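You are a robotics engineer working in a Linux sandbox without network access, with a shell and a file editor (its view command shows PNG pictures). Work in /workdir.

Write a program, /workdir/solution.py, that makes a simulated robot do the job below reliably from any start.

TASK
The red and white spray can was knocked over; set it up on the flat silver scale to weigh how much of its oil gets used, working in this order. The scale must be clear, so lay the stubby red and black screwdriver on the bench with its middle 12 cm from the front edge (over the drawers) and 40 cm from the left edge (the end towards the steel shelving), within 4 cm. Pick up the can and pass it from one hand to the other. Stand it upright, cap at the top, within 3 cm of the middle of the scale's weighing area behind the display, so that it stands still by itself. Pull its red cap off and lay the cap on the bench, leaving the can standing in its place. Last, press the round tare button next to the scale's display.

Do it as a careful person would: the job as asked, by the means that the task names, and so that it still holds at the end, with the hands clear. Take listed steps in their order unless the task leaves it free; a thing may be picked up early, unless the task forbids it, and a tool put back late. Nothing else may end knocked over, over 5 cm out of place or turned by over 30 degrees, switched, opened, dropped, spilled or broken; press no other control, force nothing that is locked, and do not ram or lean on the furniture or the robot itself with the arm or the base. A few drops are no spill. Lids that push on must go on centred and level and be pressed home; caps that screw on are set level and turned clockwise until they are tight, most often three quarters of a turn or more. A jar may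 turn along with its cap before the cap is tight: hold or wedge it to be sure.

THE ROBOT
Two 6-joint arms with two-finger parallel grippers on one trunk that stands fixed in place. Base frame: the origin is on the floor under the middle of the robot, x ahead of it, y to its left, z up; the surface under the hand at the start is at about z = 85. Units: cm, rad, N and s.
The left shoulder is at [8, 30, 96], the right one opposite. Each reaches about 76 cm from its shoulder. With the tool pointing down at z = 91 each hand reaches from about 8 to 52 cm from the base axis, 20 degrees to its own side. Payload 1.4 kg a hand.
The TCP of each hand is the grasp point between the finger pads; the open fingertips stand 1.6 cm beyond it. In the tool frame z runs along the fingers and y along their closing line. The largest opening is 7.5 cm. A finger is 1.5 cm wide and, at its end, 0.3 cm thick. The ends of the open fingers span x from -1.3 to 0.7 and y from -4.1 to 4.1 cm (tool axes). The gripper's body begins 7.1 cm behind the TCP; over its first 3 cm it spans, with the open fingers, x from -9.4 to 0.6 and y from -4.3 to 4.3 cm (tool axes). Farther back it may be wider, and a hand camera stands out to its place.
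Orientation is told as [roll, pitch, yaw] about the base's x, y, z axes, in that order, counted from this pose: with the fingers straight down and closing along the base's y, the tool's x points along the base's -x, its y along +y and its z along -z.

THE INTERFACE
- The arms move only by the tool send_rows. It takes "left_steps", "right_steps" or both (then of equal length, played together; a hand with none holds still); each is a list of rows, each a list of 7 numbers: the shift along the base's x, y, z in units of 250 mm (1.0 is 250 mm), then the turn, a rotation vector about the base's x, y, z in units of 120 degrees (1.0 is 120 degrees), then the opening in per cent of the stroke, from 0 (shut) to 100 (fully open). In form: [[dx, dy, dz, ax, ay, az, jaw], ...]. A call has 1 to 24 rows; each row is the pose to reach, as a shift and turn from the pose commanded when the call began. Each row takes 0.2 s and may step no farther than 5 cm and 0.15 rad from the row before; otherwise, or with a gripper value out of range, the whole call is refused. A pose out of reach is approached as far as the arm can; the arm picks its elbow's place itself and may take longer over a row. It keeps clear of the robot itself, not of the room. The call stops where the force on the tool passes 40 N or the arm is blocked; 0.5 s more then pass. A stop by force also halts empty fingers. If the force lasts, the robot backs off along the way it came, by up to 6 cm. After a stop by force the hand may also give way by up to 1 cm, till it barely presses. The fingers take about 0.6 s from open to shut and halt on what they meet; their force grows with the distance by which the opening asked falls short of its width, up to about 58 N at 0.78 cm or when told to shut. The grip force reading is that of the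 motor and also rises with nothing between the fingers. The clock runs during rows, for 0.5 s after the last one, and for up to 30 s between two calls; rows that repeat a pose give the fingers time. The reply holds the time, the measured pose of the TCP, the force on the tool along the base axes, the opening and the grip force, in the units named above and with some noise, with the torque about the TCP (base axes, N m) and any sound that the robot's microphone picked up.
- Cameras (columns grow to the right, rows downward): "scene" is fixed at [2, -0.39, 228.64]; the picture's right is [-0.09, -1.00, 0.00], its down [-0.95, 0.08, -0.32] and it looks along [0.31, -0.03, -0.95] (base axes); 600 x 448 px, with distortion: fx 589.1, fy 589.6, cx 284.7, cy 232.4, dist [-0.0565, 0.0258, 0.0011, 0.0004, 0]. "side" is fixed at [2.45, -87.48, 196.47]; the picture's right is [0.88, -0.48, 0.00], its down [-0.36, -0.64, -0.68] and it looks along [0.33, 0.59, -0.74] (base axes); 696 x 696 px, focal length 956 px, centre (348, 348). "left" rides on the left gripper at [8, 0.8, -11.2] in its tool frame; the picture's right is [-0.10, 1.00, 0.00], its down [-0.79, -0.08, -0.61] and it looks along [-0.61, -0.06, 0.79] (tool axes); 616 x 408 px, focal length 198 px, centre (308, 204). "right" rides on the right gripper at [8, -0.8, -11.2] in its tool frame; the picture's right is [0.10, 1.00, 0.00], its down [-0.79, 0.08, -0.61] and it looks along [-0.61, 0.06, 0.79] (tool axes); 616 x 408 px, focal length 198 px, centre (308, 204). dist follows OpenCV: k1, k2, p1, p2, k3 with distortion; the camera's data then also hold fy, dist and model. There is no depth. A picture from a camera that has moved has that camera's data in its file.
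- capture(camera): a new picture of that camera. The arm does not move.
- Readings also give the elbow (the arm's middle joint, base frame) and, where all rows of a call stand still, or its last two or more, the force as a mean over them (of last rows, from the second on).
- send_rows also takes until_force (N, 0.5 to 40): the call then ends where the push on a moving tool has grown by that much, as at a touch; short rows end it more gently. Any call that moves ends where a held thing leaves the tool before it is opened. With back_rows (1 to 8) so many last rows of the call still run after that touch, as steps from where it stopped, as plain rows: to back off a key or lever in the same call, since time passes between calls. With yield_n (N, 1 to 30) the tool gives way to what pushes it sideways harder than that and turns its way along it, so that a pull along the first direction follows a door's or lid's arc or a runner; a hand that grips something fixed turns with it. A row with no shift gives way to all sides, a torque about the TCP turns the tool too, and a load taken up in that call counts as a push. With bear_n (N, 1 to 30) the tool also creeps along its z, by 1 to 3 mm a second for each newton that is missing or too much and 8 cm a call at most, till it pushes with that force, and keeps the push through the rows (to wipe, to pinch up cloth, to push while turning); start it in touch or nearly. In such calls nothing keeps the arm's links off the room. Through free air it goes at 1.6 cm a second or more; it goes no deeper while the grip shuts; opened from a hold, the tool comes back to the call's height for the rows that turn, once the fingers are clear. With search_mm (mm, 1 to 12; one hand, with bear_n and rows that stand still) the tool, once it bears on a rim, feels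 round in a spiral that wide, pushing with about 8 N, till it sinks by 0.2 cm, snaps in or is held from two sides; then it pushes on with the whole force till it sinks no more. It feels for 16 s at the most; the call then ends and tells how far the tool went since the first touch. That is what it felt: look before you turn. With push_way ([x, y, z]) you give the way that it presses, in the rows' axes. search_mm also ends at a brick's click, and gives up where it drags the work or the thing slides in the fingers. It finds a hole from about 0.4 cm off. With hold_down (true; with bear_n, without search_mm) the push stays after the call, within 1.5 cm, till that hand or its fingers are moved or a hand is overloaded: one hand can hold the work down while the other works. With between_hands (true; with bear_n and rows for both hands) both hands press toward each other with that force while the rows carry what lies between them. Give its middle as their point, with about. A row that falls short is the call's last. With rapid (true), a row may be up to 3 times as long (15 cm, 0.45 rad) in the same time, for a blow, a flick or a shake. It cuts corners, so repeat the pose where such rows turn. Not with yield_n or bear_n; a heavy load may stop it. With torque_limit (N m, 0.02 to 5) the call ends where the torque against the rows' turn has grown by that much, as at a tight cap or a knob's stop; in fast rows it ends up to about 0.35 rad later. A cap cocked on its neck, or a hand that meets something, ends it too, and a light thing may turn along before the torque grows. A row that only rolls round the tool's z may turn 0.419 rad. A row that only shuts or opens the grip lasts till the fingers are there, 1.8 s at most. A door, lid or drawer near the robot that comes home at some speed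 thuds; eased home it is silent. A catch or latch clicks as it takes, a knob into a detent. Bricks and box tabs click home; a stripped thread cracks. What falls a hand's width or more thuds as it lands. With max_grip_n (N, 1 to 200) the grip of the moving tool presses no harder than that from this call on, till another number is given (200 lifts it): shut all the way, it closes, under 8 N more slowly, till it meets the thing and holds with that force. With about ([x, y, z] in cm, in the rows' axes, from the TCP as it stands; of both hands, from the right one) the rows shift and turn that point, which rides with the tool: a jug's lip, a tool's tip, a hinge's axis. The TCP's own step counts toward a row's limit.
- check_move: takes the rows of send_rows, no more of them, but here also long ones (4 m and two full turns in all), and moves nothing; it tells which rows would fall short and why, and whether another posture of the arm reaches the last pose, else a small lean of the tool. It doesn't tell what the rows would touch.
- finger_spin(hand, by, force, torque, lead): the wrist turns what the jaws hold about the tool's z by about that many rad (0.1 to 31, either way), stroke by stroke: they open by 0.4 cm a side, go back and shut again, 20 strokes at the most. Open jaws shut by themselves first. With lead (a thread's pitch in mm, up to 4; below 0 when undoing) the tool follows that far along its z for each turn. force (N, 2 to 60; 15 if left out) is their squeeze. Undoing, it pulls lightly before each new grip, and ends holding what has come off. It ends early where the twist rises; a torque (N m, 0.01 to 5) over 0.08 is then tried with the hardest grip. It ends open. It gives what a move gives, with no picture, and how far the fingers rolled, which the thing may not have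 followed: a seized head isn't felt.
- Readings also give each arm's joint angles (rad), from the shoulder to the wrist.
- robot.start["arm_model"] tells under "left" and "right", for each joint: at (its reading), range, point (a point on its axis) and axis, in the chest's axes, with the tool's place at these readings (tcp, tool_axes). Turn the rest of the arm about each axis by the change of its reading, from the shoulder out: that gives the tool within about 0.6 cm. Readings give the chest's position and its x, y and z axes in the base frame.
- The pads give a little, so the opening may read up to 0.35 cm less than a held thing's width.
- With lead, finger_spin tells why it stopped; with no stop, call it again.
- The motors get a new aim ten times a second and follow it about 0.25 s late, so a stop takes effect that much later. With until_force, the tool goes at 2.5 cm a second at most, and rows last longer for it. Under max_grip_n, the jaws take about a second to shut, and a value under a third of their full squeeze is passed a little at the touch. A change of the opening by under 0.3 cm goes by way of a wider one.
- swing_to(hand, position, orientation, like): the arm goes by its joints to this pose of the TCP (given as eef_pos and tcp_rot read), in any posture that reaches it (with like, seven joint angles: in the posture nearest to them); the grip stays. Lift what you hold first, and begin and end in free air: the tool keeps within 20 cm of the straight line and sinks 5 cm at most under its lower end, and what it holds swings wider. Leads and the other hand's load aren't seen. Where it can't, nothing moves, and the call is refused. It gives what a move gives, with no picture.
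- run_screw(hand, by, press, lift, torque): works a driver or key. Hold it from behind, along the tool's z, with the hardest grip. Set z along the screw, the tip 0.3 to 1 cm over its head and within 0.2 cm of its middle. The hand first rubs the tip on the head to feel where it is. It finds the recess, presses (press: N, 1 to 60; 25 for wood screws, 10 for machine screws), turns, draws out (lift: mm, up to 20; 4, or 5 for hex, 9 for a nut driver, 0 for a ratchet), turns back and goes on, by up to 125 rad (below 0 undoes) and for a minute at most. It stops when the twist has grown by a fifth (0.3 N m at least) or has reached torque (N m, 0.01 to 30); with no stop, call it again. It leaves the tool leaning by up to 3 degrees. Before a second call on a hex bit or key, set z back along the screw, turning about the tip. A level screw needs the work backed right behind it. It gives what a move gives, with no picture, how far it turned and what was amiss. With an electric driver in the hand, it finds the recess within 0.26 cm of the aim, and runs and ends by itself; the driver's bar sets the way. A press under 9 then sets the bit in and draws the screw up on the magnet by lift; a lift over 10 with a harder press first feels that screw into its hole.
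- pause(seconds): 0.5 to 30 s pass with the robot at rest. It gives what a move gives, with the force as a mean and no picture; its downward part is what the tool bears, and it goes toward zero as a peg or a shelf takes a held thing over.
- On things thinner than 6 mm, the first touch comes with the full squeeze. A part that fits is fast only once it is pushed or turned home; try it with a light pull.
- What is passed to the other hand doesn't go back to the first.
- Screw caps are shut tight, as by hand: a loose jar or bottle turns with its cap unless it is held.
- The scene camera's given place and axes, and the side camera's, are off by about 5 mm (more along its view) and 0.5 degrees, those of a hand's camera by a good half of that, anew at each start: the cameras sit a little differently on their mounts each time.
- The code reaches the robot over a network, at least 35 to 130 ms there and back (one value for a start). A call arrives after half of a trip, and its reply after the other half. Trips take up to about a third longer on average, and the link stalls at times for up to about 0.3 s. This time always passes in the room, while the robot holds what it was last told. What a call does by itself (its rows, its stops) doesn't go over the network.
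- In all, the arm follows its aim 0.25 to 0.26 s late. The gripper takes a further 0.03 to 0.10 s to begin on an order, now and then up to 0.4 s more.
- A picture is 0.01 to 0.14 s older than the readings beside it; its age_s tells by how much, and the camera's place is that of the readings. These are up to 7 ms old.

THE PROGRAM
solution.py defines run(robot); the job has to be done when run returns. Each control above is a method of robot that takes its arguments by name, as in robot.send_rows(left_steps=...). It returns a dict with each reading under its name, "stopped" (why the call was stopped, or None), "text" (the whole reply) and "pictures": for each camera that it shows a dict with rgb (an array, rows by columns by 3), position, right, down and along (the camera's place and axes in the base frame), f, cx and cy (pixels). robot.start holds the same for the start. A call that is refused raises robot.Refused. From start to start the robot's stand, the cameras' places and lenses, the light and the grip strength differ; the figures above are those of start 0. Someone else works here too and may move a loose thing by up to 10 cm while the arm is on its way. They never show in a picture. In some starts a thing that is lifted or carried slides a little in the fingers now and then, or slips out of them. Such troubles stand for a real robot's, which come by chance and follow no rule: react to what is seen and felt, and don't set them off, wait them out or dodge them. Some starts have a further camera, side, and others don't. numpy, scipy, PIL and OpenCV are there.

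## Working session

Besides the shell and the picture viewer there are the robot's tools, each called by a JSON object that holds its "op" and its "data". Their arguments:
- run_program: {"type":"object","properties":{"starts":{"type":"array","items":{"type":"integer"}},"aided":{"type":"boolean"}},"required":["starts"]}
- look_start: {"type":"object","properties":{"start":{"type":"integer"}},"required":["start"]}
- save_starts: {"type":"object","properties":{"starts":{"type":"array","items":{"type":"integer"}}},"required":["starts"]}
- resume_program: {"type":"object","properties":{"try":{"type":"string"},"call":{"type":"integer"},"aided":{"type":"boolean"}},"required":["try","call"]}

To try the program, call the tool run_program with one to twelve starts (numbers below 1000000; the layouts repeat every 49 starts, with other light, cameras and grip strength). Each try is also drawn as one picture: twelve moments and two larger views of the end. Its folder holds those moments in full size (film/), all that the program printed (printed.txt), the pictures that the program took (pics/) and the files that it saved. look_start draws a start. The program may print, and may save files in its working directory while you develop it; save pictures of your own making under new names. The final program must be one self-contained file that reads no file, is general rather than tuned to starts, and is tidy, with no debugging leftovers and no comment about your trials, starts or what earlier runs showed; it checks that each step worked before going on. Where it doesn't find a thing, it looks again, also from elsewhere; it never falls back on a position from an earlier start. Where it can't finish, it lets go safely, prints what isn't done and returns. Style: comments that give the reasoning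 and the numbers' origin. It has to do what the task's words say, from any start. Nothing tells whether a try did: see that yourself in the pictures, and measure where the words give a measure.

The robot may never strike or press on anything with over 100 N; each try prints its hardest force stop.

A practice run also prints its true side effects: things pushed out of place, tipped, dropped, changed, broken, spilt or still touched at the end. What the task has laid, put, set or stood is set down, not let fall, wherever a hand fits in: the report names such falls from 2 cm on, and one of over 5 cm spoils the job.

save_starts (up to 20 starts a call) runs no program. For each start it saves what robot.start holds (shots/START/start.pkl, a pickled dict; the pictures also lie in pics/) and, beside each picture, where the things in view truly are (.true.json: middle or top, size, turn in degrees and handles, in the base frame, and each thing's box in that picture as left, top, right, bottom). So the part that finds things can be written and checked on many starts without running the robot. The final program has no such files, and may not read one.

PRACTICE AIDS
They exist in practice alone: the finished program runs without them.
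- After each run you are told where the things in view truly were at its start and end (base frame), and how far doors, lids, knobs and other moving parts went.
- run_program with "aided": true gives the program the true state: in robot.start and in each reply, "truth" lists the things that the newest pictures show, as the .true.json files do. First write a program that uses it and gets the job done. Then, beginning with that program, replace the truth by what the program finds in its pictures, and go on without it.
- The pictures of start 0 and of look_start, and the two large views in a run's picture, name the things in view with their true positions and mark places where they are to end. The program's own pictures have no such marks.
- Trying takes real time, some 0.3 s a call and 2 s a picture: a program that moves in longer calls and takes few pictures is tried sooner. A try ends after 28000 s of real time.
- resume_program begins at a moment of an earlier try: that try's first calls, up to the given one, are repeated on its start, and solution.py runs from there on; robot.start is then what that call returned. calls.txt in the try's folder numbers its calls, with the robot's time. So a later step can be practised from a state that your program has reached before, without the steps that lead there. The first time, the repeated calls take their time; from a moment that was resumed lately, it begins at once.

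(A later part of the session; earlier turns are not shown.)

{"op": "run_program", "data": {"starts": [19,10,1,2,3,4,5], "aided": true}}

```text
start 19: the program ran to its end; ended at 280 s after 151 calls; force stops 0; side effects: none; picture: runs/021_start19/film.png
truly, at the start (base frame, cm): stubby screwdriver middle [57.8, -5.0, 88.4], turned -90.0 degrees; loading bench top [63.5, -7.5, 85.0], turned -90.0 degrees; penetrating oil can middle [59.4, -37.6, 88.3], turned -150.0 degrees; parts scale pan top [59.8, -5.0, 86.8], turned -90.0 degrees; parts scale tare button middle [49.4, -10.5, 86.9], slid to -0.0 (shut 0.0, open 0.2); oilstone middle [46.2, -38.2, 86.2], turned -1.0 degrees; sponge middle [55.0, 35.0, 86.6]; tape measure middle [54.0, -20.0, 88.3], turned -90.0 degrees; clamp drawer middle [50.1, -36.0, 72.1], slid to 0.0 (shut 0.0, open 38.0); tool drawer middle [50.1, 21.0, 72.1], slid to 0.0 (shut 0.0, open 38.0); job card middle [65.5, -31.0, 85.1], turned -86.0 degrees; lid middle [62.9, -43.9, 88.3], turned -150.0 degrees; aluminium offcut middle [66.0, 43.9, 85.8], turned -90.0 degrees; aluminium offcut middle [64.2, 47.0, 86.1], turned -90.0 degrees; scrap tin middle [66.0, 46.0, 88.0], turned -90.0 degrees; parts scale middle [58.0, -5.0, 85.9], turned -90.0 degrees
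truly, at the end (base frame, cm): stubby screwdriver middle [44.3, 14.8, 86.6], turned -69.0 degrees; loading bench top [63.5, -7.5, 85.0], turned -90.0 degrees; penetrating oil can middle [59.9, -5.6, 94.9], turned 89.0 degrees; parts scale pan top [59.8, -5.0, 86.8], turned -90.0 degrees; parts scale tare button middle [49.4, -10.5, 86.9], slid to -0.0 (shut 0.0, open 0.2); oilstone middle [46.2, -38.2, 86.2], turned -1.0 degrees; lid middle [43.1, -22.9, 87.3], turned 12.0 degrees; sponge middle [55.0, 35.0, 86.6]; tape measure middle [54.0, -20.0, 88.3], turned -90.0 degrees; clamp drawer middle [50.1, -36.0, 72.1], slid to 0.0 (shut 0.0, open 38.0); inspection stamp middle [66.0, -46.5, 88.5], turned -148.0 degrees; aluminium offcut middle [64.2, 47.0, 86.1], turned -90.0 degrees; scrap tin middle [66.0, 46.0, 88.0], turned -90.0 degrees; ink pad middle [62.5, -56.0, 85.6], turned -93.0 degrees; job card middle [65.5, -31.0, 85.1], turned -86.0 degrees; aluminium offcut middle [66.0, 43.9, 85.8], turned -90.0 degrees
truly, parts that move: parts scale tare button slides from 0 (shut) to 2 (open) mm: -0 at the start, -0 to 2 on the way, -0 at the end; clamp drawer slides from 0 (shut) to 380 (open) mm: 0 at the start, 0 to 0 on the way, 0 at the end; tool drawer slides from 0 (shut) to 380 (open) mm: 0 at the start, 0 to 0 on the way, 0 at the end; chuck lever turns from 0 (shut) to 100 (open) degrees: 90.3 at the start, 90.3 to 90.3 on the way, 90.3 at the end; right chuck jaw slides from 0 (shut) to 10 (open) mm: 7.9 at the start, 7.9 to 7.9 on the way, 7.9 at the end; left chuck jaw slides from 0 (shut) to 10 (open) mm: 7.9 at the start, 7.9 to 7.9 on the way, 7.9 at the end; rear chuck jaw slides from 0 (shut) to 10 (open) mm: 7.9 at the start, 7.9 to 7.9 on the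 way, 7.9 at the end
fault None
While passing the can and standing it on the scale: the left hand stopped: stopped in row 2 (left hand): the arm was blocked; the commanded pose is now the measured one.
While passing the can and standing it on the scale: the left hand stopped: stopped in row 2 (left hand): the arm was blocked; the commanded pose is now the measured one.
The job is done.

start 10: the program ran to its end; ended at 256 s after 136 calls; force stops 0; side effects: none; picture: runs/021_start10/film.png
truly, at the start (base frame, cm): stubby screwdriver middle [57.8, 0.0, 88.4], turned -90.0 degrees; loading bench top [63.5, -2.5, 85.0], turned -90.0 degrees; penetrating oil can middle [59.4, -32.6, 88.3], turned -150.0 degrees; parts scale pan top [59.8, 0.0, 86.8], turned -90.0 degrees; parts scale tare button middle [49.4, -5.5, 86.9], slid to -0.0 (shut 0.0, open 0.2); oilstone middle [46.2, -33.2, 86.2], turned -1.0 degrees; sponge middle [55.0, 40.0, 86.6]; tool drawer middle [50.1, 26.0, 72.1], slid to 0.0 (shut 0.0, open 38.0); clamp drawer middle [50.1, -31.0, 72.1], slid to 0.0 (shut 0.0, open 38.0); tape measure middle [54.0, -15.0, 88.3], turned -90.0 degrees; chuck lever middle [63.9, 15.1, 89.6], turned to 90.3 degrees (shut 0.0, open 100.0); left chuck jaw middle [71.8, 24.8, 91.1], slid to 0.79 (shut 0.0, open 1.0); aluminium offcut middle [64.2, 52.0, 86.1], turned -90.0 degrees; scrap tin middle [66.0, 51.0, 88.0], turned -90.0 degrees; lid middle [62.9, -38.9, 88.3], turned -150.0 degrees; right chuck jaw middle [71.8, 17.2, 91.1], slid to 0.79 (shut 0.0, open 1.0)
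truly, at the end (base frame, cm): stubby screwdriver middle [44.1, 19.7, 86.6], turned -54.0 degrees; loading bench top [63.5, -2.5, 85.0], turned -90.0 degrees; penetrating oil can middle [60.6, -0.4, 94.9], turned 75.0 degrees; parts scale pan top [59.8, 0.0, 86.8], turned -90.0 degrees; parts scale tare button middle [49.4, -5.5, 86.9], slid to -0.0 (shut 0.0, open 0.2); lid middle [47.9, -44.8, 87.3], turned 20.0 degrees; oilstone middle [46.2, -33.2, 86.2], turned -1.0 degrees; sponge middle [55.0, 40.0, 86.6]; tape measure middle [54.0, -15.0, 88.3], turned -90.0 degrees; ink pad middle [62.5, -51.0, 85.6], turned -93.0 degrees; inspection stamp middle [66.0, -41.5, 88.5], turned -148.0 degrees; clamp drawer middle [50.1, -31.0, 72.1], slid to 0.0 (shut 0.0, open 38.0); aluminium offcut middle [64.2, 52.0, 86.1], turned -90.0 degrees; tool drawer middle [50.1, 26.0, 72.1], slid to 0.0 (shut 0.0, open 38.0); scrap tin middle [66.0, 51.0, 88.0], turned -90.0 degrees; job card middle [65.5, -26.0, 85.1], turned -86.0 degrees
truly, parts that move: parts scale tare button slides from 0 (shut) to 2 (open) mm: -0 at the start, -0 to 2 on the way, -0 at the end; tool drawer slides from 0 (shut) to 380 (open) mm: 0 at the start, 0 to 0 on the way, 0 at the end; clamp drawer slides from 0 (shut) to 380 (open) mm: 0 at the start, 0 to 0 on the way, 0 at the end; chuck lever turns from 0 (shut) to 100 (open) degrees: 90.3 at the start, 90.3 to 90.3 on the way, 90.3 at the end; left chuck jaw slides from 0 (shut) to 10 (open) mm: 7.9 at the start, 7.9 to 7.9 on the way, 7.9 at the end; right chuck jaw slides from 0 (shut) to 10 (open) mm: 7.9 at the start, 7.9 to 7.9 on the way, 7.9 at the end; rear chuck jaw slides from 0 (shut) to 10 (open) mm: 7.9 at the start, 7.9 to 7.9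 on the way, 7.9 at the end
fault None
The job is done.

start 1: the program ran to its end; ended at 323 s after 163 calls; force stops 0; side effects: none; picture: runs/021_start1/film.png
truly, at the start (base frame, cm): stubby screwdriver middle [62.8, -5.0, 88.4], turned -90.0 degrees; loading bench top [68.5, -7.5, 85.0], turned -90.0 degrees; penetrating oil can middle [64.4, -37.6, 88.3], turned -150.0 degrees; parts scale pan top [64.8, -5.0, 86.8], turned -90.0 degrees; parts scale tare button middle [54.4, -10.5, 86.9], slid to -0.0 (shut 0.0, open 0.2); oilstone middle [51.2, -38.2, 86.2], turned -1.0 degrees; sponge middle [60.0, 35.0, 86.6]; tape measure middle [59.0, -20.0, 88.3], turned -90.0 degrees; clamp drawer middle [55.1, -36.0, 72.1], slid to 0.0 (shut 0.0, open 38.0); tool drawer middle [55.1, 21.0, 72.1], slid to 0.0 (shut 0.0, open 38.0); job card middle [70.5, -31.0, 85.1], turned -86.0 degrees; lid middle [67.9, -43.9, 88.3], turned -150.0 degrees; aluminium offcut middle [69.2, 47.0, 86.1], turned -90.0 degrees; parts scale middle [63.0, -5.0, 85.9], turned -90.0 degrees; aluminium offcut middle [71.0, 43.9, 85.8], turned -90.0 degrees; scrap tin middle [71.0, 46.0, 88.0], turned -90.0 degrees
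truly, at the end (base frame, cm): stubby screwdriver middle [50.1, 16.6, 86.6], turned -62.0 degrees; loading bench top [68.5, -7.5, 85.0], turned -90.0 degrees; penetrating oil can middle [64.4, -4.9, 94.9], turned 111.0 degrees; parts scale pan top [64.8, -5.0, 86.8], turned -90.0 degrees; parts scale tare button middle [54.4, -10.6, 86.9], slid to -0.0 (shut 0.0, open 0.2); oilstone middle [51.2, -38.2, 86.2], turned -1.0 degrees; lid middle [52.5, -49.9, 87.3], turned 69.0 degrees; sponge middle [60.0, 35.0, 86.6]; tape measure middle [59.0, -20.0, 88.3], turned -90.0 degrees; clamp drawer middle [55.1, -36.0, 72.1], slid to 0.0 (shut 0.0, open 38.0); aluminium offcut middle [69.2, 47.0, 86.1], turned -90.0 degrees; inspection stamp middle [71.0, -46.5, 88.5], turned -148.0 degrees; ink pad middle [67.5, -56.0, 85.6], turned -93.0 degrees; scrap tin middle [71.0, 46.0, 88.0], turned -90.0 degrees; aluminium offcut middle [71.0, 43.9, 85.8], turned -90.0 degrees; job card middle [70.5, -31.0, 85.1], turned -86.0 degrees
truly, parts that move: parts scale tare button slides from 0 (shut) to 2 (open) mm: -0 at the start, -0 to 2 on the way, -0 at the end; clamp drawer slides from 0 (shut) to 380 (open) mm: 0 at the start, 0 to 0 on the way, 0 at the end; tool drawer slides from 0 (shut) to 380 (open) mm: 0 at the start, 0 to 0 on the way, 0 at the end; chuck lever turns from 0 (shut) to 100 (open) degrees: 90.3 at the start, 90.3 to 90.3 on the way, 90.3 at the end; right chuck jaw slides from 0 (shut) to 10 (open) mm: 7.9 at the start, 7.9 to 7.9 on the way, 7.9 at the end; left chuck jaw slides from 0 (shut) to 10 (open) mm: 7.9 at the start, 7.9 to 7.9 on the way, 7.9 at the end; rear chuck jaw slides from 0 (shut) to 10 (open) mm: 7.9 at the start, 7.9 to 7.9 on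 the way, 7.9 at the end
fault rcan2
While passing the can and standing it on the scale: the can slipped out of the right hand.
The job is done.

start 2: the program ran to its end; ended at 621 s after 268 calls; force stops 0; side effects: none; picture: runs/021_start2/film.png
truly, at the start (base frame, cm): stubby screwdriver middle [57.8, -10.0, 88.4], turned -90.0 degrees; loading bench top [63.5, -12.5, 85.0], turned -90.0 degrees; penetrating oil can middle [59.4, -42.6, 88.3], turned -150.0 degrees; parts scale pan top [59.8, -10.0, 86.8], turned -90.0 degrees; parts scale tare button middle [49.4, -15.5, 86.9], slid to -0.0 (shut 0.0, open 0.2); oilstone middle [46.2, -43.2, 86.2], turned -1.0 degrees; tape measure middle [54.0, -25.0, 88.3], turned -90.0 degrees; sponge middle [55.0, 30.0, 86.6]; clamp drawer middle [50.1, -41.0, 72.1], slid to 0.0 (shut 0.0, open 38.0); tool drawer middle [50.1, 16.0, 72.1], slid to 0.0 (shut 0.0, open 38.0); job card middle [65.5, -36.0, 85.1], turned -86.0 degrees; aluminium offcut middle [64.2, 42.0, 86.1], turned -90.0 degrees; parts scale middle [58.0, -10.0, 85.9], turned -90.0 degrees; scrap tin middle [66.0, 41.0, 88.0], turned -90.0 degrees; lid middle [62.9, -48.9, 88.3], turned -150.0 degrees; aluminium offcut middle [67.8, 42.1, 85.9], turned -90.0 degrees
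truly, at the end (base frame, cm): stubby screwdriver middle [44.8, 10.0, 86.6], turned -67.0 degrees; loading bench top [63.5, -12.5, 85.0], turned -90.0 degrees; penetrating oil can middle [20.7, -8.7, 7.9], turned 150.0 degrees; parts scale pan top [59.8, -10.0, 86.8], turned -90.0 degrees; parts scale tare button middle [49.4, -15.5, 86.9], slid to -0.0 (shut 0.0, open 0.2); oilstone middle [46.2, -43.2, 86.2], turned -1.0 degrees; sponge middle [55.0, 30.0, 86.6]; tape measure middle [54.0, -25.0, 88.3], turned -90.0 degrees; clamp drawer middle [50.1, -41.0, 72.1], slid to 0.0 (shut 0.0, open 38.0); aluminium offcut middle [64.2, 42.0, 86.1], turned -90.0 degrees; scrap tin middle [66.0, 41.0, 88.0], turned -90.0 degrees; job card middle [65.5, -36.0, 85.1], turned -86.0 degrees; inspection stamp middle [66.0, -51.5, 88.5], turned -148.0 degrees; aluminium offcut middle [67.8, 42.1, 85.9], turned -90.0 degrees; ink pad middle [62.5, -61.0, 85.6], turned -93.0 degrees; parts scale middle [58.0, -10.0, 85.9], turned -90.0 degrees
truly, parts that move: parts scale tare button slides from 0 (shut) to 2 (open) mm: -0 at the start, -0 to -0 on the way, -0 at the end; clamp drawer slides from 0 (shut) to 380 (open) mm: 0 at the start, 0 to 0 on the way, 0 at the end; tool drawer slides from 0 (shut) to 380 (open) mm: 0 at the start, 0 to 0 on the way, -0 at the end; chuck lever turns from 0 (shut) to 100 (open) degrees: 90.3 at the start, 90.3 to 90.3 on the way, 90.3 at the end; right chuck jaw slides from 0 (shut) to 10 (open) mm: 7.9 at the start, 7.9 to 7.9 on the way, 7.9 at the end; left chuck jaw slides from 0 (shut) to 10 (open) mm: 7.9 at the start, 7.9 to 7.9 on the way, 7.9 at the end; rear chuck jaw slides from 0 (shut) to 10 (open) mm: 7.9 at the start, 7.9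 to 7.9 on the way, 7.9 at the end; gauge plunger knob slides from 0 (shut) to 15 (open) mm: -0 at the start, -0 to -0 on the way, -0 at the end
fault lcan1
While passing the can and standing it on the scale: the can slipped out of the left hand.
While passing the can and standing it on the scale: the can is not where it was.
While passing the can and standing it on the scale: the can is not where it was.
While passing the can and standing it on the scale: the can is not where it was.
While passing the can and standing it on the scale: the can is not where it was.
While passing the can and standing it on the scale: the can is not where it was.
While passing the can and standing it on the scale: the can is not where it was.
While passing the can and standing it on the scale: the can is not where it was.
While passing the can and standing it on the scale: the can is not where it was.
While passing the can and standing it on the scale: the can is not where it was.
While passing the can and standing it on the scale: the can is not where it was.
While passing the can and standing it on the scale: the can is not where it was.
Not done: passing the can and standing it on the scale; pulling the cap off; laying the cap on the bench; checking that the screwdriver is still in its place; checking that the can is still in its place; pressing the tare button.

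start 3: the program ran to its end; ended at 265 s after 137 calls; force stops 0; side effects: none; picture: runs/021_start3/film.png
truly, at the start (base frame, cm): stubby screwdriver middle [52.8, -5.0, 88.4], turned -90.0 degrees; loading bench top [58.5, -7.5, 85.0], turned -90.0 degrees; penetrating oil can middle [54.4, -37.6, 88.3], turned -150.0 degrees; parts scale pan top [54.8, -5.0, 86.8], turned -90.0 degrees; parts scale tare button middle [44.4, -10.5, 86.9], slid to -0.0 (shut 0.0, open 0.2); oilstone middle [41.2, -38.2, 86.2], turned -1.0 degrees; sponge middle [50.0, 35.0, 86.6]; tape measure middle [49.0, -20.0, 88.3], turned -90.0 degrees; clamp drawer middle [45.1, -36.0, 72.1], slid to 0.0 (shut 0.0, open 38.0); tool drawer middle [45.1, 21.0, 72.1], slid to 0.0 (shut 0.0, open 38.0); job card middle [60.5, -31.0, 85.1], turned -86.0 degrees; lid middle [57.9, -43.9, 88.3], turned -150.0 degrees; aluminium offcut middle [61.0, 43.9, 85.8], turned -90.0 degrees; aluminium offcut middle [59.2, 47.0, 86.1], turned -90.0 degrees; scrap tin middle [61.0, 46.0, 88.0], turned -90.0 degrees; inspection stamp middle [61.0, -46.5, 88.5], turned -148.0 degrees
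truly, at the end (base frame, cm): stubby screwdriver middle [39.8, 14.5, 86.6], turned -73.0 degrees; loading bench top [58.5, -7.5, 85.0], turned -90.0 degrees; penetrating oil can middle [53.8, -4.8, 94.9], turned 43.0 degrees; parts scale pan top [54.8, -5.0, 86.8], turned -90.0 degrees; parts scale tare button middle [44.4, -10.5, 86.9], slid to -0.0 (shut 0.0, open 0.2); oilstone middle [41.2, -38.2, 86.2], turned -1.0 degrees; lid middle [37.5, -22.6, 87.3], turned -40.0 degrees; sponge middle [50.0, 35.0, 86.6]; tape measure middle [49.0, -20.0, 88.3], turned -90.0 degrees; aluminium offcut middle [59.2, 47.0, 86.1], turned -90.0 degrees; inspection stamp middle [61.0, -46.5, 88.5], turned -148.0 degrees; scrap tin middle [61.0, 46.0, 88.0], turned -90.0 degrees; aluminium offcut middle [61.0, 43.9, 85.8], turned -90.0 degrees; clamp drawer middle [45.1, -36.0, 72.1], slid to 0.0 (shut 0.0, open 38.0); job card middle [60.5, -31.0, 85.1], turned -86.0 degrees; ink pad middle [57.5, -56.0, 85.6], turned -93.0 degrees
truly, parts that move: parts scale tare button slides from 0 (shut) to 2 (open) mm: -0 at the start, -0 to 2 on the way, -0 at the end; clamp drawer slides from 0 (shut) to 380 (open) mm: 0 at the start, 0 to 0 on the way, 0 at the end; tool drawer slides from 0 (shut) to 380 (open) mm: 0 at the start, 0 to 0 on the way, 0 at the end; chuck lever turns from 0 (shut) to 100 (open) degrees: 90.3 at the start, 90.3 to 90.3 on the way, 90.3 at the end; right chuck jaw slides from 0 (shut) to 10 (open) mm: 7.9 at the start, 7.9 to 7.9 on the way, 7.9 at the end; left chuck jaw slides from 0 (shut) to 10 (open) mm: 7.9 at the start, 7.9 to 7.9 on the way, 7.9 at the end; rear chuck jaw slides from 0 (shut) to 10 (open) mm: 7.9 at the start, 7.9 to 7.9 on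 the way, 7.9 at the end
fault lcan2
While passing the can and standing it on the scale: the can has slid in the left hand.
The job is done.

start 4: the program ran to its end; ended at 573 s after 272 calls; force stops 0; side effects: none; picture: runs/021_start4/film.png
truly, at the start (base frame, cm): stubby screwdriver middle [57.8, -5.0, 88.4], turned -90.0 degrees; loading bench top [63.5, -7.5, 85.0], turned -90.0 degrees; penetrating oil can middle [59.4, -37.6, 88.3], turned -150.0 degrees; parts scale pan top [59.8, -5.0, 86.8], turned -90.0 degrees; parts scale tare button middle [49.4, -10.5, 86.9], slid to -0.0 (shut 0.0, open 0.2); oilstone middle [46.2, -38.2, 86.2], turned -1.0 degrees; sponge middle [55.0, 35.0, 86.6]; tape measure middle [54.0, -20.0, 88.3], turned -90.0 degrees; clamp drawer middle [50.1, -36.0, 72.1], slid to 0.0 (shut 0.0, open 38.0); tool drawer middle [50.1, 21.0, 72.1], slid to 0.0 (shut 0.0, open 38.0); job card middle [65.5, -31.0, 85.1], turned -86.0 degrees; lid middle [62.9, -43.9, 88.3], turned -150.0 degrees; aluminium offcut middle [66.0, 43.9, 85.8], turned -90.0 degrees; inspection stamp middle [66.0, -46.5, 88.5], turned -148.0 degrees; scrap tin middle [66.0, 46.0, 88.0], turned -90.0 degrees; chuck lever middle [63.9, 10.1, 89.6], turned to 90.3 degrees (shut 0.0, open 100.0)
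truly, at the end (base frame, cm): stubby screwdriver middle [44.6, 14.9, 86.6], turned -67.0 degrees; loading bench top [63.5, -7.5, 85.0], turned -90.0 degrees; penetrating oil can middle [59.4, -5.2, 94.9], turned 33.0 degrees; parts scale pan top [59.8, -5.0, 86.8], turned -90.0 degrees; parts scale tare button middle [49.4, -10.5, 86.9], slid to -0.0 (shut 0.0, open 0.2); oilstone middle [46.2, -38.2, 86.2], turned -1.0 degrees; sponge middle [55.0, 35.0, 86.6]; tape measure middle [54.0, -20.0, 88.3], turned -90.0 degrees; clamp drawer middle [50.1, -36.0, 72.1], slid to 0.0 (shut 0.0, open 38.0); inspection stamp middle [66.0, -46.5, 88.5], turned -148.0 degrees; scrap tin middle [66.0, 46.0, 88.0], turned -90.0 degrees; aluminium offcut middle [66.0, 43.9, 85.8], turned -90.0 degrees; ink pad middle [62.5, -56.0, 85.6], turned -93.0 degrees; job card middle [65.5, -31.0, 85.1], turned -86.0 degrees; lid middle [59.4, -5.2, 102.2], turned 32.0 degrees
truly, parts that move: parts scale tare button slides from 0 (shut) to 2 (open) mm: -0 at the start, -0 to -0 on the way, -0 at the end; clamp drawer slides from 0 (shut) to 380 (open) mm: 0 at the start, 0 to 0 on the way, 0 at the end; tool drawer slides from 0 (shut) to 380 (open) mm: 0 at the start, 0 to 0 on the way, 0 at the end; chuck lever turns from 0 (shut) to 100 (open) degrees: 90.3 at the start, 90.3 to 90.3 on the way, 90.3 at the end; right chuck jaw slides from 0 (shut) to 10 (open) mm: 7.9 at the start, 7.9 to 7.9 on the way, 7.9 at the end; left chuck jaw slides from 0 (shut) to 10 (open) mm: 7.9 at the start, 7.9 to 7.9 on the way, 7.9 at the end; rear chuck jaw slides from 0 (shut) to 10 (open) mm: 7.9 at the start, 7.9 to 7.9 on the way, 7.9 at the end
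fault rcap1
While pulling the cap off: the cap slipped out of the right hand.
While laying the cap on the bench: the cap is not where it was.
While laying the cap on the bench: the cap is not where it was.
While laying the cap on the bench: there is no way to grip the cap.
While laying the cap on the bench: the cap is not where it was.
While laying the cap on the bench: the cap is not where it was.
While laying the cap on the bench: there is no way to grip the cap.
While laying the cap on the bench: the cap is not where it was.
While laying the cap on the bench: the cap is not where it was.
While laying the cap on the bench: the cap is not where it was.
While laying the cap on the bench: the cap is not where it was.
While laying the cap on the bench: the cap is not where it was.
Not done: laying the cap on the bench; checking that the screwdriver is still in its place; checking that the can is still in its place; pressing the tare button.

start 5: the program ran to its end; ended at 204 s after 106 calls; force stops 0; side effects: lubricant can/cap is still touched; picture: runs/021_start5/film.png
truly, at the start (base frame, cm): stubby screwdriver middle [57.8, 0.0, 88.4], turned -90.0 degrees; loading bench top [63.5, -2.5, 85.0], turned -90.0 degrees; penetrating oil can middle [59.4, -32.6, 88.3], turned -150.0 degrees; parts scale pan top [59.8, 0.0, 86.8], turned -90.0 degrees; parts scale tare button middle [49.4, -5.5, 86.9], slid to -0.0 (shut 0.0, open 0.2); oilstone middle [46.2, -33.2, 86.2], turned -1.0 degrees; sponge middle [55.0, 40.0, 86.6]; tool drawer middle [50.1, 26.0, 72.1], slid to 0.0 (shut 0.0, open 38.0); clamp drawer middle [50.1, -31.0, 72.1], slid to 0.0 (shut 0.0, open 38.0); tape measure middle [54.0, -15.0, 88.3], turned -90.0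 degrees; chuck lever middle [63.9, 15.1, 89.6], turned to 90.3 degrees (shut 0.0, open 100.0); aluminium offcut middle [66.0, 48.9, 85.8], turned -90.0 degrees; left chuck jaw middle [71.8, 24.8, 91.1], slid to 0.79 (shut 0.0, open 1.0); aluminium offcut middle [64.2, 52.0, 86.1], turned -90.0 degrees; scrap tin middle [66.0, 51.0, 88.0], turned -90.0 degrees; lid middle [62.9, -38.9, 88.3], turned -150.0 degrees
truly, at the end (base frame, cm): stubby screwdriver middle [44.1, 19.7, 86.6], turned 30.0 degrees; loading bench top [63.5, -2.5, 85.0], turned -90.0 degrees; penetrating oil can middle [58.0, -5.4, 96.5], turned 23.0 degrees; parts scale pan top [59.8, 0.0, 86.8], turned -90.0 degrees; parts scale tare button middle [49.4, -5.5, 86.9], slid to -0.0 (shut 0.0, open 0.2); lid middle [55.8, -4.1, 103.3], turned 23.0 degrees; parts scale middle [58.0, 0.0, 85.9], turned -90.0 degrees; tape measure middle [54.0, -15.0, 88.3], turned -90.0 degrees; oilstone middle [46.2, -33.2, 86.2], turned -1.0 degrees; chuck lever middle [63.9, 15.1, 89.6], turned to 90.3 degrees (shut 0.0, open 100.0); right chuck jaw middle [71.8, 17.2, 91.1], slid to 0.79 (shut 0.0, open 1.0); job card middle [65.5, -26.0, 85.1], turned -86.0 degrees; round aluminium slug middle [80.8, -9.6, 87.0], turned -90.0 degrees; round aluminium slug middle [80.8, -17.0, 87.0], turned -40.0 degrees; round aluminium slug middle [74.0, 21.0, 91.7], turned -87.0 degrees; spoked aluminium wheel middle [85.5, 4.0, 86.4], turned -80.0 degrees
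truly, parts that move: parts scale tare button slides from 0 (shut) to 2 (open) mm: -0 at the start, -0 to -0 on the way, -0 at the end; tool drawer slides from 0 (shut) to 380 (open) mm: 0 at the start, 0 to 0 on the way, 0 at the end; clamp drawer slides from 0 (shut) to 380 (open) mm: 0 at the start, 0 to 0 on the way, 0 at the end; chuck lever turns from 0 (shut) to 100 (open) degrees: 90.3 at the start, 90.3 to 90.3 on the way, 90.3 at the end; left chuck jaw slides from 0 (shut) to 10 (open) mm: 7.9 at the start, 7.9 to 7.9 on the way, 7.9 at the end; right chuck jaw slides from 0 (shut) to 10 (open) mm: 7.9 at the start, 7.9 to 7.9 on the way, 7.9 at the end; rear chuck jaw slides from 0 (shut) to 10 (open) mm: 7.9 at the start, 7.9 to 7.9 on the way, 7.9 at the end
fault movecan
While laying the screwdriver in its place: the screwdriver is not where it was.
While pulling the cap off: the can has slid in the left hand.
st):
  File "solution.py", line 1712, in run
    try: _run(Proxy())
         ~~~~^^^^^^^^^
  File "solution.py", line 1640, in run
    to_do[0][0]()
    ~~~~~~~~~~~^^
  File "solution.py", line 1674, in g
    r = f(s, *a, **k)
  File "solution.py", line 1734, in pull_cap
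    return pc(j)
  File "solution.py", line 1535, in pull_cap
    can = shift(*place(self.left_at[CAN])[:2], BENCH_Z + SCALE_HEIGHT)
                       ~~~~~~~~~~~~^^^^^
KeyError: <<run_path>.Round object at 0x7f4b766ac830>
```

```bash
cd /workdir && grep -n "TROUB" runs/021_start19/trace.txt | cut -c1-100; n=$(grep -n TROUB runs/021_start19/trace.txt | head -1 | cut -d: -f1); sed -n "$((n-12)),$((n+28))p" runs/021_start19/trace.txt | cut -c1-170; tail -1 runs/021_start19/trace.txt
```

```text
128: 80  TROUBLE the left hand stopped: stopped in row 2 (left hand): the arm was blocked; the comma
145: 87  TROUBLE the left hand stopped: stopped in row 2 (left hand): the arm was blocked; the comma
 73  r jaws 8.1 7.48 0.1 [ 42.1   2.  100.2] az49 p2
 74  r .move [ 37.6  -4.5 103.2] az49 p2 err [-0.18  0.14  0.  ] [-0.1 -0.2 -0.1] sp5.0 w 7.48
 75  r travel [ 31. -40. 105.] az-20 p60 err [-0.01  0.02 -0.19] [-0.1 -0.3 -0.3] sp4.8 w 7.48
 76  l .look twist [-0.6   7.7   0.9  -1.13] n 10 off [ 1.39  0.01 -1.75] mount [ 0.22 -0.04 -0.04]
 76  FIT#18 can 0.53 [39.4  1.3 95.7] az19 p-57 moved [-0.2  -0.06 -0.37] true [45.2, 3.3, 102.7] tilt 33 est-true [-1.59 -0.55 -0.21]
 76  l tool in load [-0. -0. 12.] az-0 p12
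 77  l travel [ 58.8  -5.5 101.8] az20 p12 err [-0.16 -0.02 -0.07] [ 0.1  0.1 -0.5] sp2.1 w 6.51
 78  l .look twist [-0.44  7.84  1.04 -0.94] n 11 off [ 1.39  0.01 -1.75] mount [ 0.22 -0.04 -0.04]
 78  FIT#19 can 0.55 [58.7 -5.5 90.1] az-52 p-89 moved [ 0.05 -0.07  0.16] true [60.0, -5.0, 97.8] tilt 2 est-true [-1.26 -0.6   0.4 ]
 78  l tool in load [-0.   0.1 11.8] az-0 p12
 79  l .move [58.7 -5.4 99.8] az20 p12 err [ 0.51 -0.11  0.08] [0.  0.1 0.1] sp3.0 w 6.51
 80  TEXT ['stops so far: 1', 'stopped in row 2 (left hand): the arm was blocked; the commanded pose is now the measured one']
 80  TROUBLE the left hand stopped: stopped in row 2 (left hand): the arm was blocked; the commanded pose is now the measured one
 80  ===== recover
 80  ===== stand_can
 81  TEXT ['stops so far: 1']
 82  TEXT ['stops so far: 1']
 82  l .move [ 58.7  -5.4 101.6] az20 p12 err [0.28 0.02 0.16] [-0.1  0.2 -0.1] sp2.4 w 6.51
 82  l travel [ 58.7  -5.4 101.6] az20 p12 err [0.28 0.02 0.16] [-0.1  0.2 -0.1] sp2.4 w 6.51
 83  l .look twist [-0.39  7.91  1.12 -0.84] n 12 off [ 1.39  0.01 -1.75] mount [ 0.22 -0.04 -0.04]
 83  FIT#20 can 0.56 [58.7 -5.5 89.6] az-34 p-90 moved [-0.03 -0.06  0.08] true [59.9, -5.0, 97.2] tilt 2 est-true [-1.11 -0.53  0.45]
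 83  l tool in load [ 0.   0.2 11.8] az-0 p12
 84  TEXT ['stops so far: 1']
 84  l .move [58.7 -5.4 99.8] az20 p12 err [ 0.5  -0.12  0.13] [-0.   0.1  0.2] sp3.1 w 6.51
 85  TEXT ['stops so far: 1']
 85  l .move [58.7 -5.4 99.8] az20 p12 err [ 0.51 -0.03  0.16] [-0.1  0.2  0.3] sp3.1 w 6.51
 86  TEXT ['stops so far: 1']
 86  l .move [58.7 -5.4 99.8] az20 p12 err [ 0.46 -0.01  0.07] [-0.1  0.1  0.5] sp3.1 w 6.51
 87  TEXT ['stops so far: 2', 'stopped in row 2 (left hand): the arm was blocked; the commanded pose is now the measured one']
 87  TROUBLE the left hand stopped: stopped in row 2 (left hand): the arm was blocked; the commanded pose is now the measured one
 87  ===== recover
 87  ===== stand_can
 88  TEXT ['stops so far: 2']
 88  l travel [ 58.7  -5.4 101.6] az20 p12 err [-0.29  0.06  0.03] [-0.2 -0.1 -0.4] sp2.5 w 6.51
 89  l .look twist [-0.39  7.96  1.18 -0.79] n 13 off [ 1.39  0.01 -1.75] mount [ 0.22 -0.04 -0.04]
 89  FIT#21 can 0.56 [58.9 -5.5 90.4] az119 p-90 moved [0.07 0.01 0.31] true [60.0, -5.0, 97.6] tilt 2 est-true [-1.11 -0.45  0.88]
 89  l tool in load [-0.   0.2 11.4] az-0 p12
 90  TEXT ['stops so far: 2']
 90  l .move [58.7 -5.4 99.4] az20 p12 err [-0.11 -0.16 -0.06] [ 0.  -0.2 -0.1] sp3.3 w 6.51
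 91  TEXT ['stops so far: 2']
 91  l .move [58.7 -5.4 99.4] az20 p12 err [-0.12 -0.12  0.09] [-0.  -0.1 -0.4] sp3.3 w 6.51
151  goal [43.48 14.45 85.  ] offs [array([ 1.39,  0.01, -1.75]), array([-1.39, -0.01,  0.06])] twists [array([-0.34,  8.04,  1.17, -0.78]), array([-0.01,  0.69,  1.52, -2.88])]
```

```bash
cd /workdir && n=$(grep -n "has slid" runs/021_start5/trace.txt | head -1 | cut -d: -f1); sed -n "$((n-24)),$((n+2))p" runs/021_start5/trace.txt | grep -v "\.move" | cut -c1-190
```

```text
 94  FIT#27 can 0.69 [59.4  0.4 86.7] az-61 p-89 moved [ 0.04 -0.04  0.04] true [59.6, 0.0, 94.9] tilt 0 est-true [-0.13  0.32 -0.07]
 94  l jaws 7.5 7.51 0.1 [ 49.    6.1 102.8] az-29 p50
 95  l travel [ 52.8   2.1 102.1] az-15 p15 err [ 0.12 -0.04  0.04] [ 0.1  0.1 -0.2] sp11.7 w 7.51
 96  l .look twist [-0.3   1.33 -0.93  2.54] n 16 off [ 0.11  0.22 -0.15] mount [-0.15 -0.17  0.18]
 96  .rival 0.61 [59.6  0.5 86.8] az0 p-90
 96  FIT#28 can 0.73 [59.5  0.5 86.8] az-31 p-89 moved [0.07 0.15 0.06] true [59.6, 0.0, 94.9] tilt 0 est-true [-0.06  0.47 -0.01]
 99  l .look twist [-0.28  1.35 -0.9   2.56] n 17 off [ 0.11  0.22 -0.15] mount [-0.15 -0.17  0.18]
 99  .rival 0.56 [59.6  0.7 86.8] az0 p-90
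 99  FIT#29 can 0.66 [59.5  0.8 86.8] az-21 p-89 moved [0.08 0.25 0.05] true [59.6, 0.0, 94.9] tilt 0 est-true [0.02 0.72 0.04]
100  l settle [ 55.9   1.7 100.1] az-15 p16 err [0.13 0.07 0.07] [-0.1  0.2  0. ] sp11.9 w 7.51
101  l settle [59.6  0.7 97.3] az-15 p16 err [ 0.04 -0.03 -0.1 ] [0.1 0.3 0.2] sp11.6 w 7.51
102  l jaws 0.0 6.55 55.7 [59.6  0.7 97.4] az-15 p16
104  l .look twist [-0.25  1.37 -0.88  2.59] n 18 off [ 0.11  0.22 -0.15] mount [-0.15 -0.17  0.18]
104  FIT#30 can 0.61 [55.7  1.6 89. ] az-13 p-69 moved [-1.3   0.28 -4.64] true [59.6, 0.2, 94.9] tilt 1 est-true [-1.04  0.77  1.69]
104  l tool in load [-1.2 -0.  15.1] az-0 p-9
105  l travel [ 55.6  -3.5 104.9] az-35 p-9 err [ 0.11 -0.12 -0.01] [-0.   0.4 -0. ] sp5.4 w 6.38
106  l .look twist [-0.25  1.39 -0.87  2.6 ] n 19 off [ 0.11  0.22 -0.15] mount [-0.15 -0.17  0.18]
106  FIT#31 can 0.75 [60.8 -7.1 89.7] az145 p-67 moved [ 1.4  -0.91 -0.65] true [58.0, -5.4, 96.5] tilt 21 est-true [0.16 0.11 0.69]
106  l tool in load [ 0.2 -0.1 16.3] az0 p15
106  TROUBLE the can has slid in the left hand
106  ===== recover
106  ===== pull_cap
```

```bash
cd /workdir && cat src/a_geom.py
```

```text
"""Clear the scale, stand the spray can on it by way of a hand-over, uncap it and tare.

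The scene camera says roughly where things are. Each grip is then aimed by the camera of the
hand that makes it, by fitting a model of the thing to its picture: the can leaves only 0.45 cm
a side between the open fingers, less than the arms' readings are off.

Lengths are in cm and angles in rad, unless a name or a comment says degrees. A pose is a 4 x 4
matrix in the base frame; most functions also take a stack of them, to rate many at once.
"""
import copy

import cv2
import numpy as np
from scipy.optimize import least_squares
from scipy.spatial import ConvexHull
from scipy.spatial.transform import Rotation

BENCH_Z = 85.0                      # given with the task
GOAL_FROM_FRONT, GOAL_FROM_LEFT = 12.0, 40.0

# Sizes of the things, measured in pictures. The scale's frame lies in the middle of its top,
# with x pointing away from the display.
SCALE_HALF = np.array([11.0, 8.5])
SCALE_HEIGHT = 1.8
PAN = np.array([1.8, 0.0, 0.0])     # middle of the area behind the display
DISPLAY = np.array([-8.6, 0.0, 0.0])
DISPLAY_HALF = np.array([1.2, 3.0])
TARE = np.array([-8.6, -5.5, 0.25])
TARE_RADIUS = 0.9
# Round things have z along their axis, from the can's foot, the cap's rim or the handle's butt.
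CAN_RADIUS, CAN_LENGTH = 3.3, 17.6
CAP_SEAT, CAP_LENGTH = 13.0, 4.6
NOZZLE_TOP = 16.2
DRIVER_RADIUS, DRIVER_LENGTH, HANDLE_MIDDLE = 1.7, 9.5, 2.3
CLUTTER_HEIGHT = 7.5                # the tape measure, the stamp and the chuck's lever are lower

STROKE = 7.5                        # largest opening of the jaws
UP = np.array([0.0, 0.0, 1.0])


class Trouble(Exception):
    """A step did not work; it may be tried again after a fresh look."""


class NoWay(Trouble):
    """None of the poses that would serve is in reach and clear."""


# ---------------------------------------------------------------------------------- geometry

def unit(v):
    return v / np.maximum(np.linalg.norm(v, axis=-1, keepdims=True), 1e-9)


def shift(x=0.0, y=0.0, z=0.0):
    """The pose(s) that only shift."""
    offset = np.stack(np.broadcast_arrays(x, y, z), -1)
    T = np.tile(np.eye(4), offset.shape[:-1] + (1, 1))
    T[..., :3, 3] = offset
    return T


def turn(x=0.0, y=0.0, z=0.0):
    """The pose(s) that only turn, by this rotation vector."""
    vector = np.stack(np.broadcast_arrays(x, y, z), -1).astype(float)
    T = np.tile(np.eye(4), vector.shape[:-1] + (1, 1))
    T[..., :3, :3] = Rotation.from_rotvec(vector.reshape(-1, 3)).as_matrix().reshape(
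        vector.shape + (3,))
    return T


def place(T):
    return T[..., :3, 3]


def axis(T, i=2):
    return T[..., :3, i]


def moved(T, by):
    """T shifted along the base axes."""
    return shift(*np.moveaxis(np.asarray(by, float), -1, 0)) @ T


def turned(T, by):
    """T turned on the spot about the base axes."""
    out = turn(*np.moveaxis(np.asarray(by, float), -1, 0)) @ T
    out[..., :3, 3] = place(T)
    return out


def apply(T, points):
    """Points (n x 3) of the frame T, in the frame that T is given in."""
    return np.asarray(points, float) @ np.swapaxes(T[..., :3, :3], -1, -2) + T[..., None, :3, 3]


def at(T, point):
    return apply(T, [point])[..., 0, :]


def rotation_between(A, B):
    """The rotation vector about the base axes that turns A into B."""
    return Rotation.from_matrix(B[..., :3, :3] @ np.swapaxes(A[..., :3, :3], -1, -2)).as_rotvec()


def heading(v):
    return np.arctan2(v[..., 1], v[..., 0])


def lean(T):
    """Degrees between a thing's axis and the vertical."""
    return np.degrees(np.arccos(np.clip(T[..., 2, 2], -1, 1)))


def aim(azimuth, pitch, roll=0.0):
    """A tool that points along azimuth and pitch below the horizon, its camera underneath."""
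    return turn(z=azimuth) @ turn(y=np.pi / 2 + pitch) @ turn(z=roll)


def lying(azimuth):
    """A round thing with its axis level along azimuth and its x pointing down."""
    return aim(azimuth, 0.0)


def grid(*values):
    """Every combination of the values, as flat arrays."""
    return [g.ravel() for g in np.meshgrid(*values, indexing="ij")]


def degrees(first, last, step):
    return np.radians(np.arange(first, last + step / 2, step))


def ramp(x, low, high):
    return np.clip((x - low) / (high - low), 0, 1)


# -------------------------------------------------------------------------------- kinematics

# Link sizes and joint ranges as robot.start["arm_model"] gives them. The joints are counted so
# that both arms are alike: swivel, shoulder, elbow, wrist pitch, wrist yaw, roll.
SHOULDER_OUT, SHOULDER_Z = 2.0, 96.0
UPPER_ARM, FOREARM, ELBOW_BEND, WRIST_LINK = 26.39, 25.22, 0.240, 7.41
WRIST_TO_TCP = np.array([4.4, 0.0, 16.63])
JOINT_LOW = np.array([-2.58, -1.53, 0.03, -1.535, -1.535, -2.06])
JOINT_HIGH = np.array([2.58, 2.06, 3.05, 1.535, 1.535, 2.06])
COMMAND_LOW, COMMAND_HIGH = JOINT_LOW + [0.02, 0.02, 0.38, 0.02, 0.02, 0.02], JOINT_HIGH - 0.02


def forward(root, q):
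    """Tool pose(s) of the arm whose swivel axis stands at root."""
    swivel, shoulder, elbow, pitch, yaw, roll = np.moveaxis(q, -1, 0)
    return (shift(*root, SHOULDER_Z) @ turn(z=swivel) @ shift(x=SHOULDER_OUT)
            @ turn(y=shoulder) @ shift(z=UPPER_ARM) @ turn(y=elbow - ELBOW_BEND) @ shift(z=FOREARM)
            @ turn(y=pitch + ELBOW_BEND) @ shift(z=WRIST_LINK) @ turn(x=yaw) @ turn(z=roll)
            @ shift(*WRIST_TO_TCP))


def inverse(root, T):
    """Joint angles for tool pose(s), and the cm to spare (below 0: out of reach)."""
    wrist = at(T, -WRIST_TO_TCP) - [*root, SHOULDER_Z]
    swivel = heading(wrist)
    local = turn(z=-swivel) @ T
    slope = np.arctan2(local[..., 0, 2], local[..., 2, 2]) % (2 * np.pi)
    yaw = -np.arcsin(np.clip(local[..., 1, 2], -1, 1))
    roll = np.arctan2(local[..., 1, 0], local[..., 1, 1])
    out = np.hypot(wrist[..., 0], wrist[..., 1]) - SHOULDER_OUT - WRIST_LINK * np.sin(slope)
    up = wrist[..., 2] - WRIST_LINK * np.cos(slope)
    span = np.hypot(out, up)
    bend = np.arccos(np.clip(
        (span ** 2 - UPPER_ARM ** 2 - FOREARM ** 2) / (2 * UPPER_ARM * FOREARM), -1, 1))
    shoulder = np.arctan2(out, up) - np.arctan2(
        FOREARM * np.sin(bend), UPPER_ARM + FOREARM * np.cos(bend))
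    elbow = bend + ELBOW_BEND
    q = np.stack([swivel, shoulder, elbow, slope - shoulder - elbow, yaw, roll], -1)
    # A joint's last rad counts as 10 cm, about the lever that a wrist joint has.
    spare = np.minimum(10 * np.minimum(q - JOINT_LOW, JOINT_HIGH - q).min(-1),
                       UPPER_ARM + FOREARM - span)
    return q, spare


def joint_axes(q):
    """Columns: the four directions that the joints turn about (three of them are parallel)."""
    link = turn(z=q[..., 0]) @ turn(y=q[..., 1:4].sum(-1))
    return np.stack([np.broadcast_to(UP, axis(link).shape), axis(link, 1), axis(link, 0),
                     axis(link @ turn(x=q[..., 4]))], -1)


def twisted(T, by):
    """Tool pose(s) turned about the wrist, which is where the readings' error mostly arises."""
    return turned(T @ shift(*-WRIST_TO_TCP), by) @ shift(*WRIST_TO_TCP)


# -------------------------------------------------------------------------------------- hand

# The hand in the tool frame, from the given sizes and from pictures of it. A finger is a wedge,
# straight on the camera's side, that widens and thickens towards its root.
FINGER_SECTIONS = [(1.6, -0.9, 0.3), (-2.0, -4.2, 1.1), (-4.0, -6.0, 2.4), (-5.5, -9.4, 2.9),
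                   (-6.6, -9.4, 2.9)]       # z, x of the slanted edge, thickness
FINGER_EDGE = 0.7                           # x of the straight edge
HAND_BODY = np.array(grid([-9.4, 0.6], [-4.3, 4.3], [-10.1, -6.6])).T
HAND_CAMERA = np.array([(x, y, z) for y in (-1.8, 1.8) for x, z in (
    (8.9, -10.5), (10.3, -12.0), (8.8, -13.5), (4.0, -12.5))])
WRIST = np.array(grid([-7.3, -1.5], [-2.9, 2.9], [-20.0, -10.1])).T


def finger_pieces(opening):
    """Both fingers as convex pieces, each given by its corners."""
    return [np.array([(x, side * (opening / 2 + y), z) for z, slant, thickness in pair
                      for x in (FINGER_EDGE, slant) for y in (0, thickness)])
            for side in (1, -1) for pair in zip(FINGER_SECTIONS, FINGER_SECTIONS[1:])]


def hand_points(opening):
    """The hand's corners, and enough points between that nothing fits between them."""
    corners = np.unique(np.vstack(finger_pieces(opening) + [HAND_BODY, HAND_CAMERA, WRIST]), axis=0)
    return np.vstack([corners, np.array(grid([-9.4, -4.4, 0.6], [-2.0, 2.0], [-6.6])).T,
                      np.array(grid([6.4], [-1.8, 1.8], [-13.0, -11.5])).T])


def hands_gap(poses):
    """The distance between two open hands, one at each of the poses in the other's frame;
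    below 0 where they overlap."""
    pieces = finger_pieces(STROKE) + [HAND_BODY, HAND_CAMERA]
    edges = np.vstack([np.linspace(piece[:4], piece[4:], 7).reshape(-1, 3) for piece in pieces])
    points = np.concatenate([apply(poses, edges), apply(np.linalg.inv(poses), edges)], -2)
    faces = [np.unique(ConvexHull(piece).equations.round(6), axis=0) for piece in pieces]
    return np.min([(points @ f[:, :3].T + f[:, 3]).max(-1).min(-1) for f in faces], axis=0)
```

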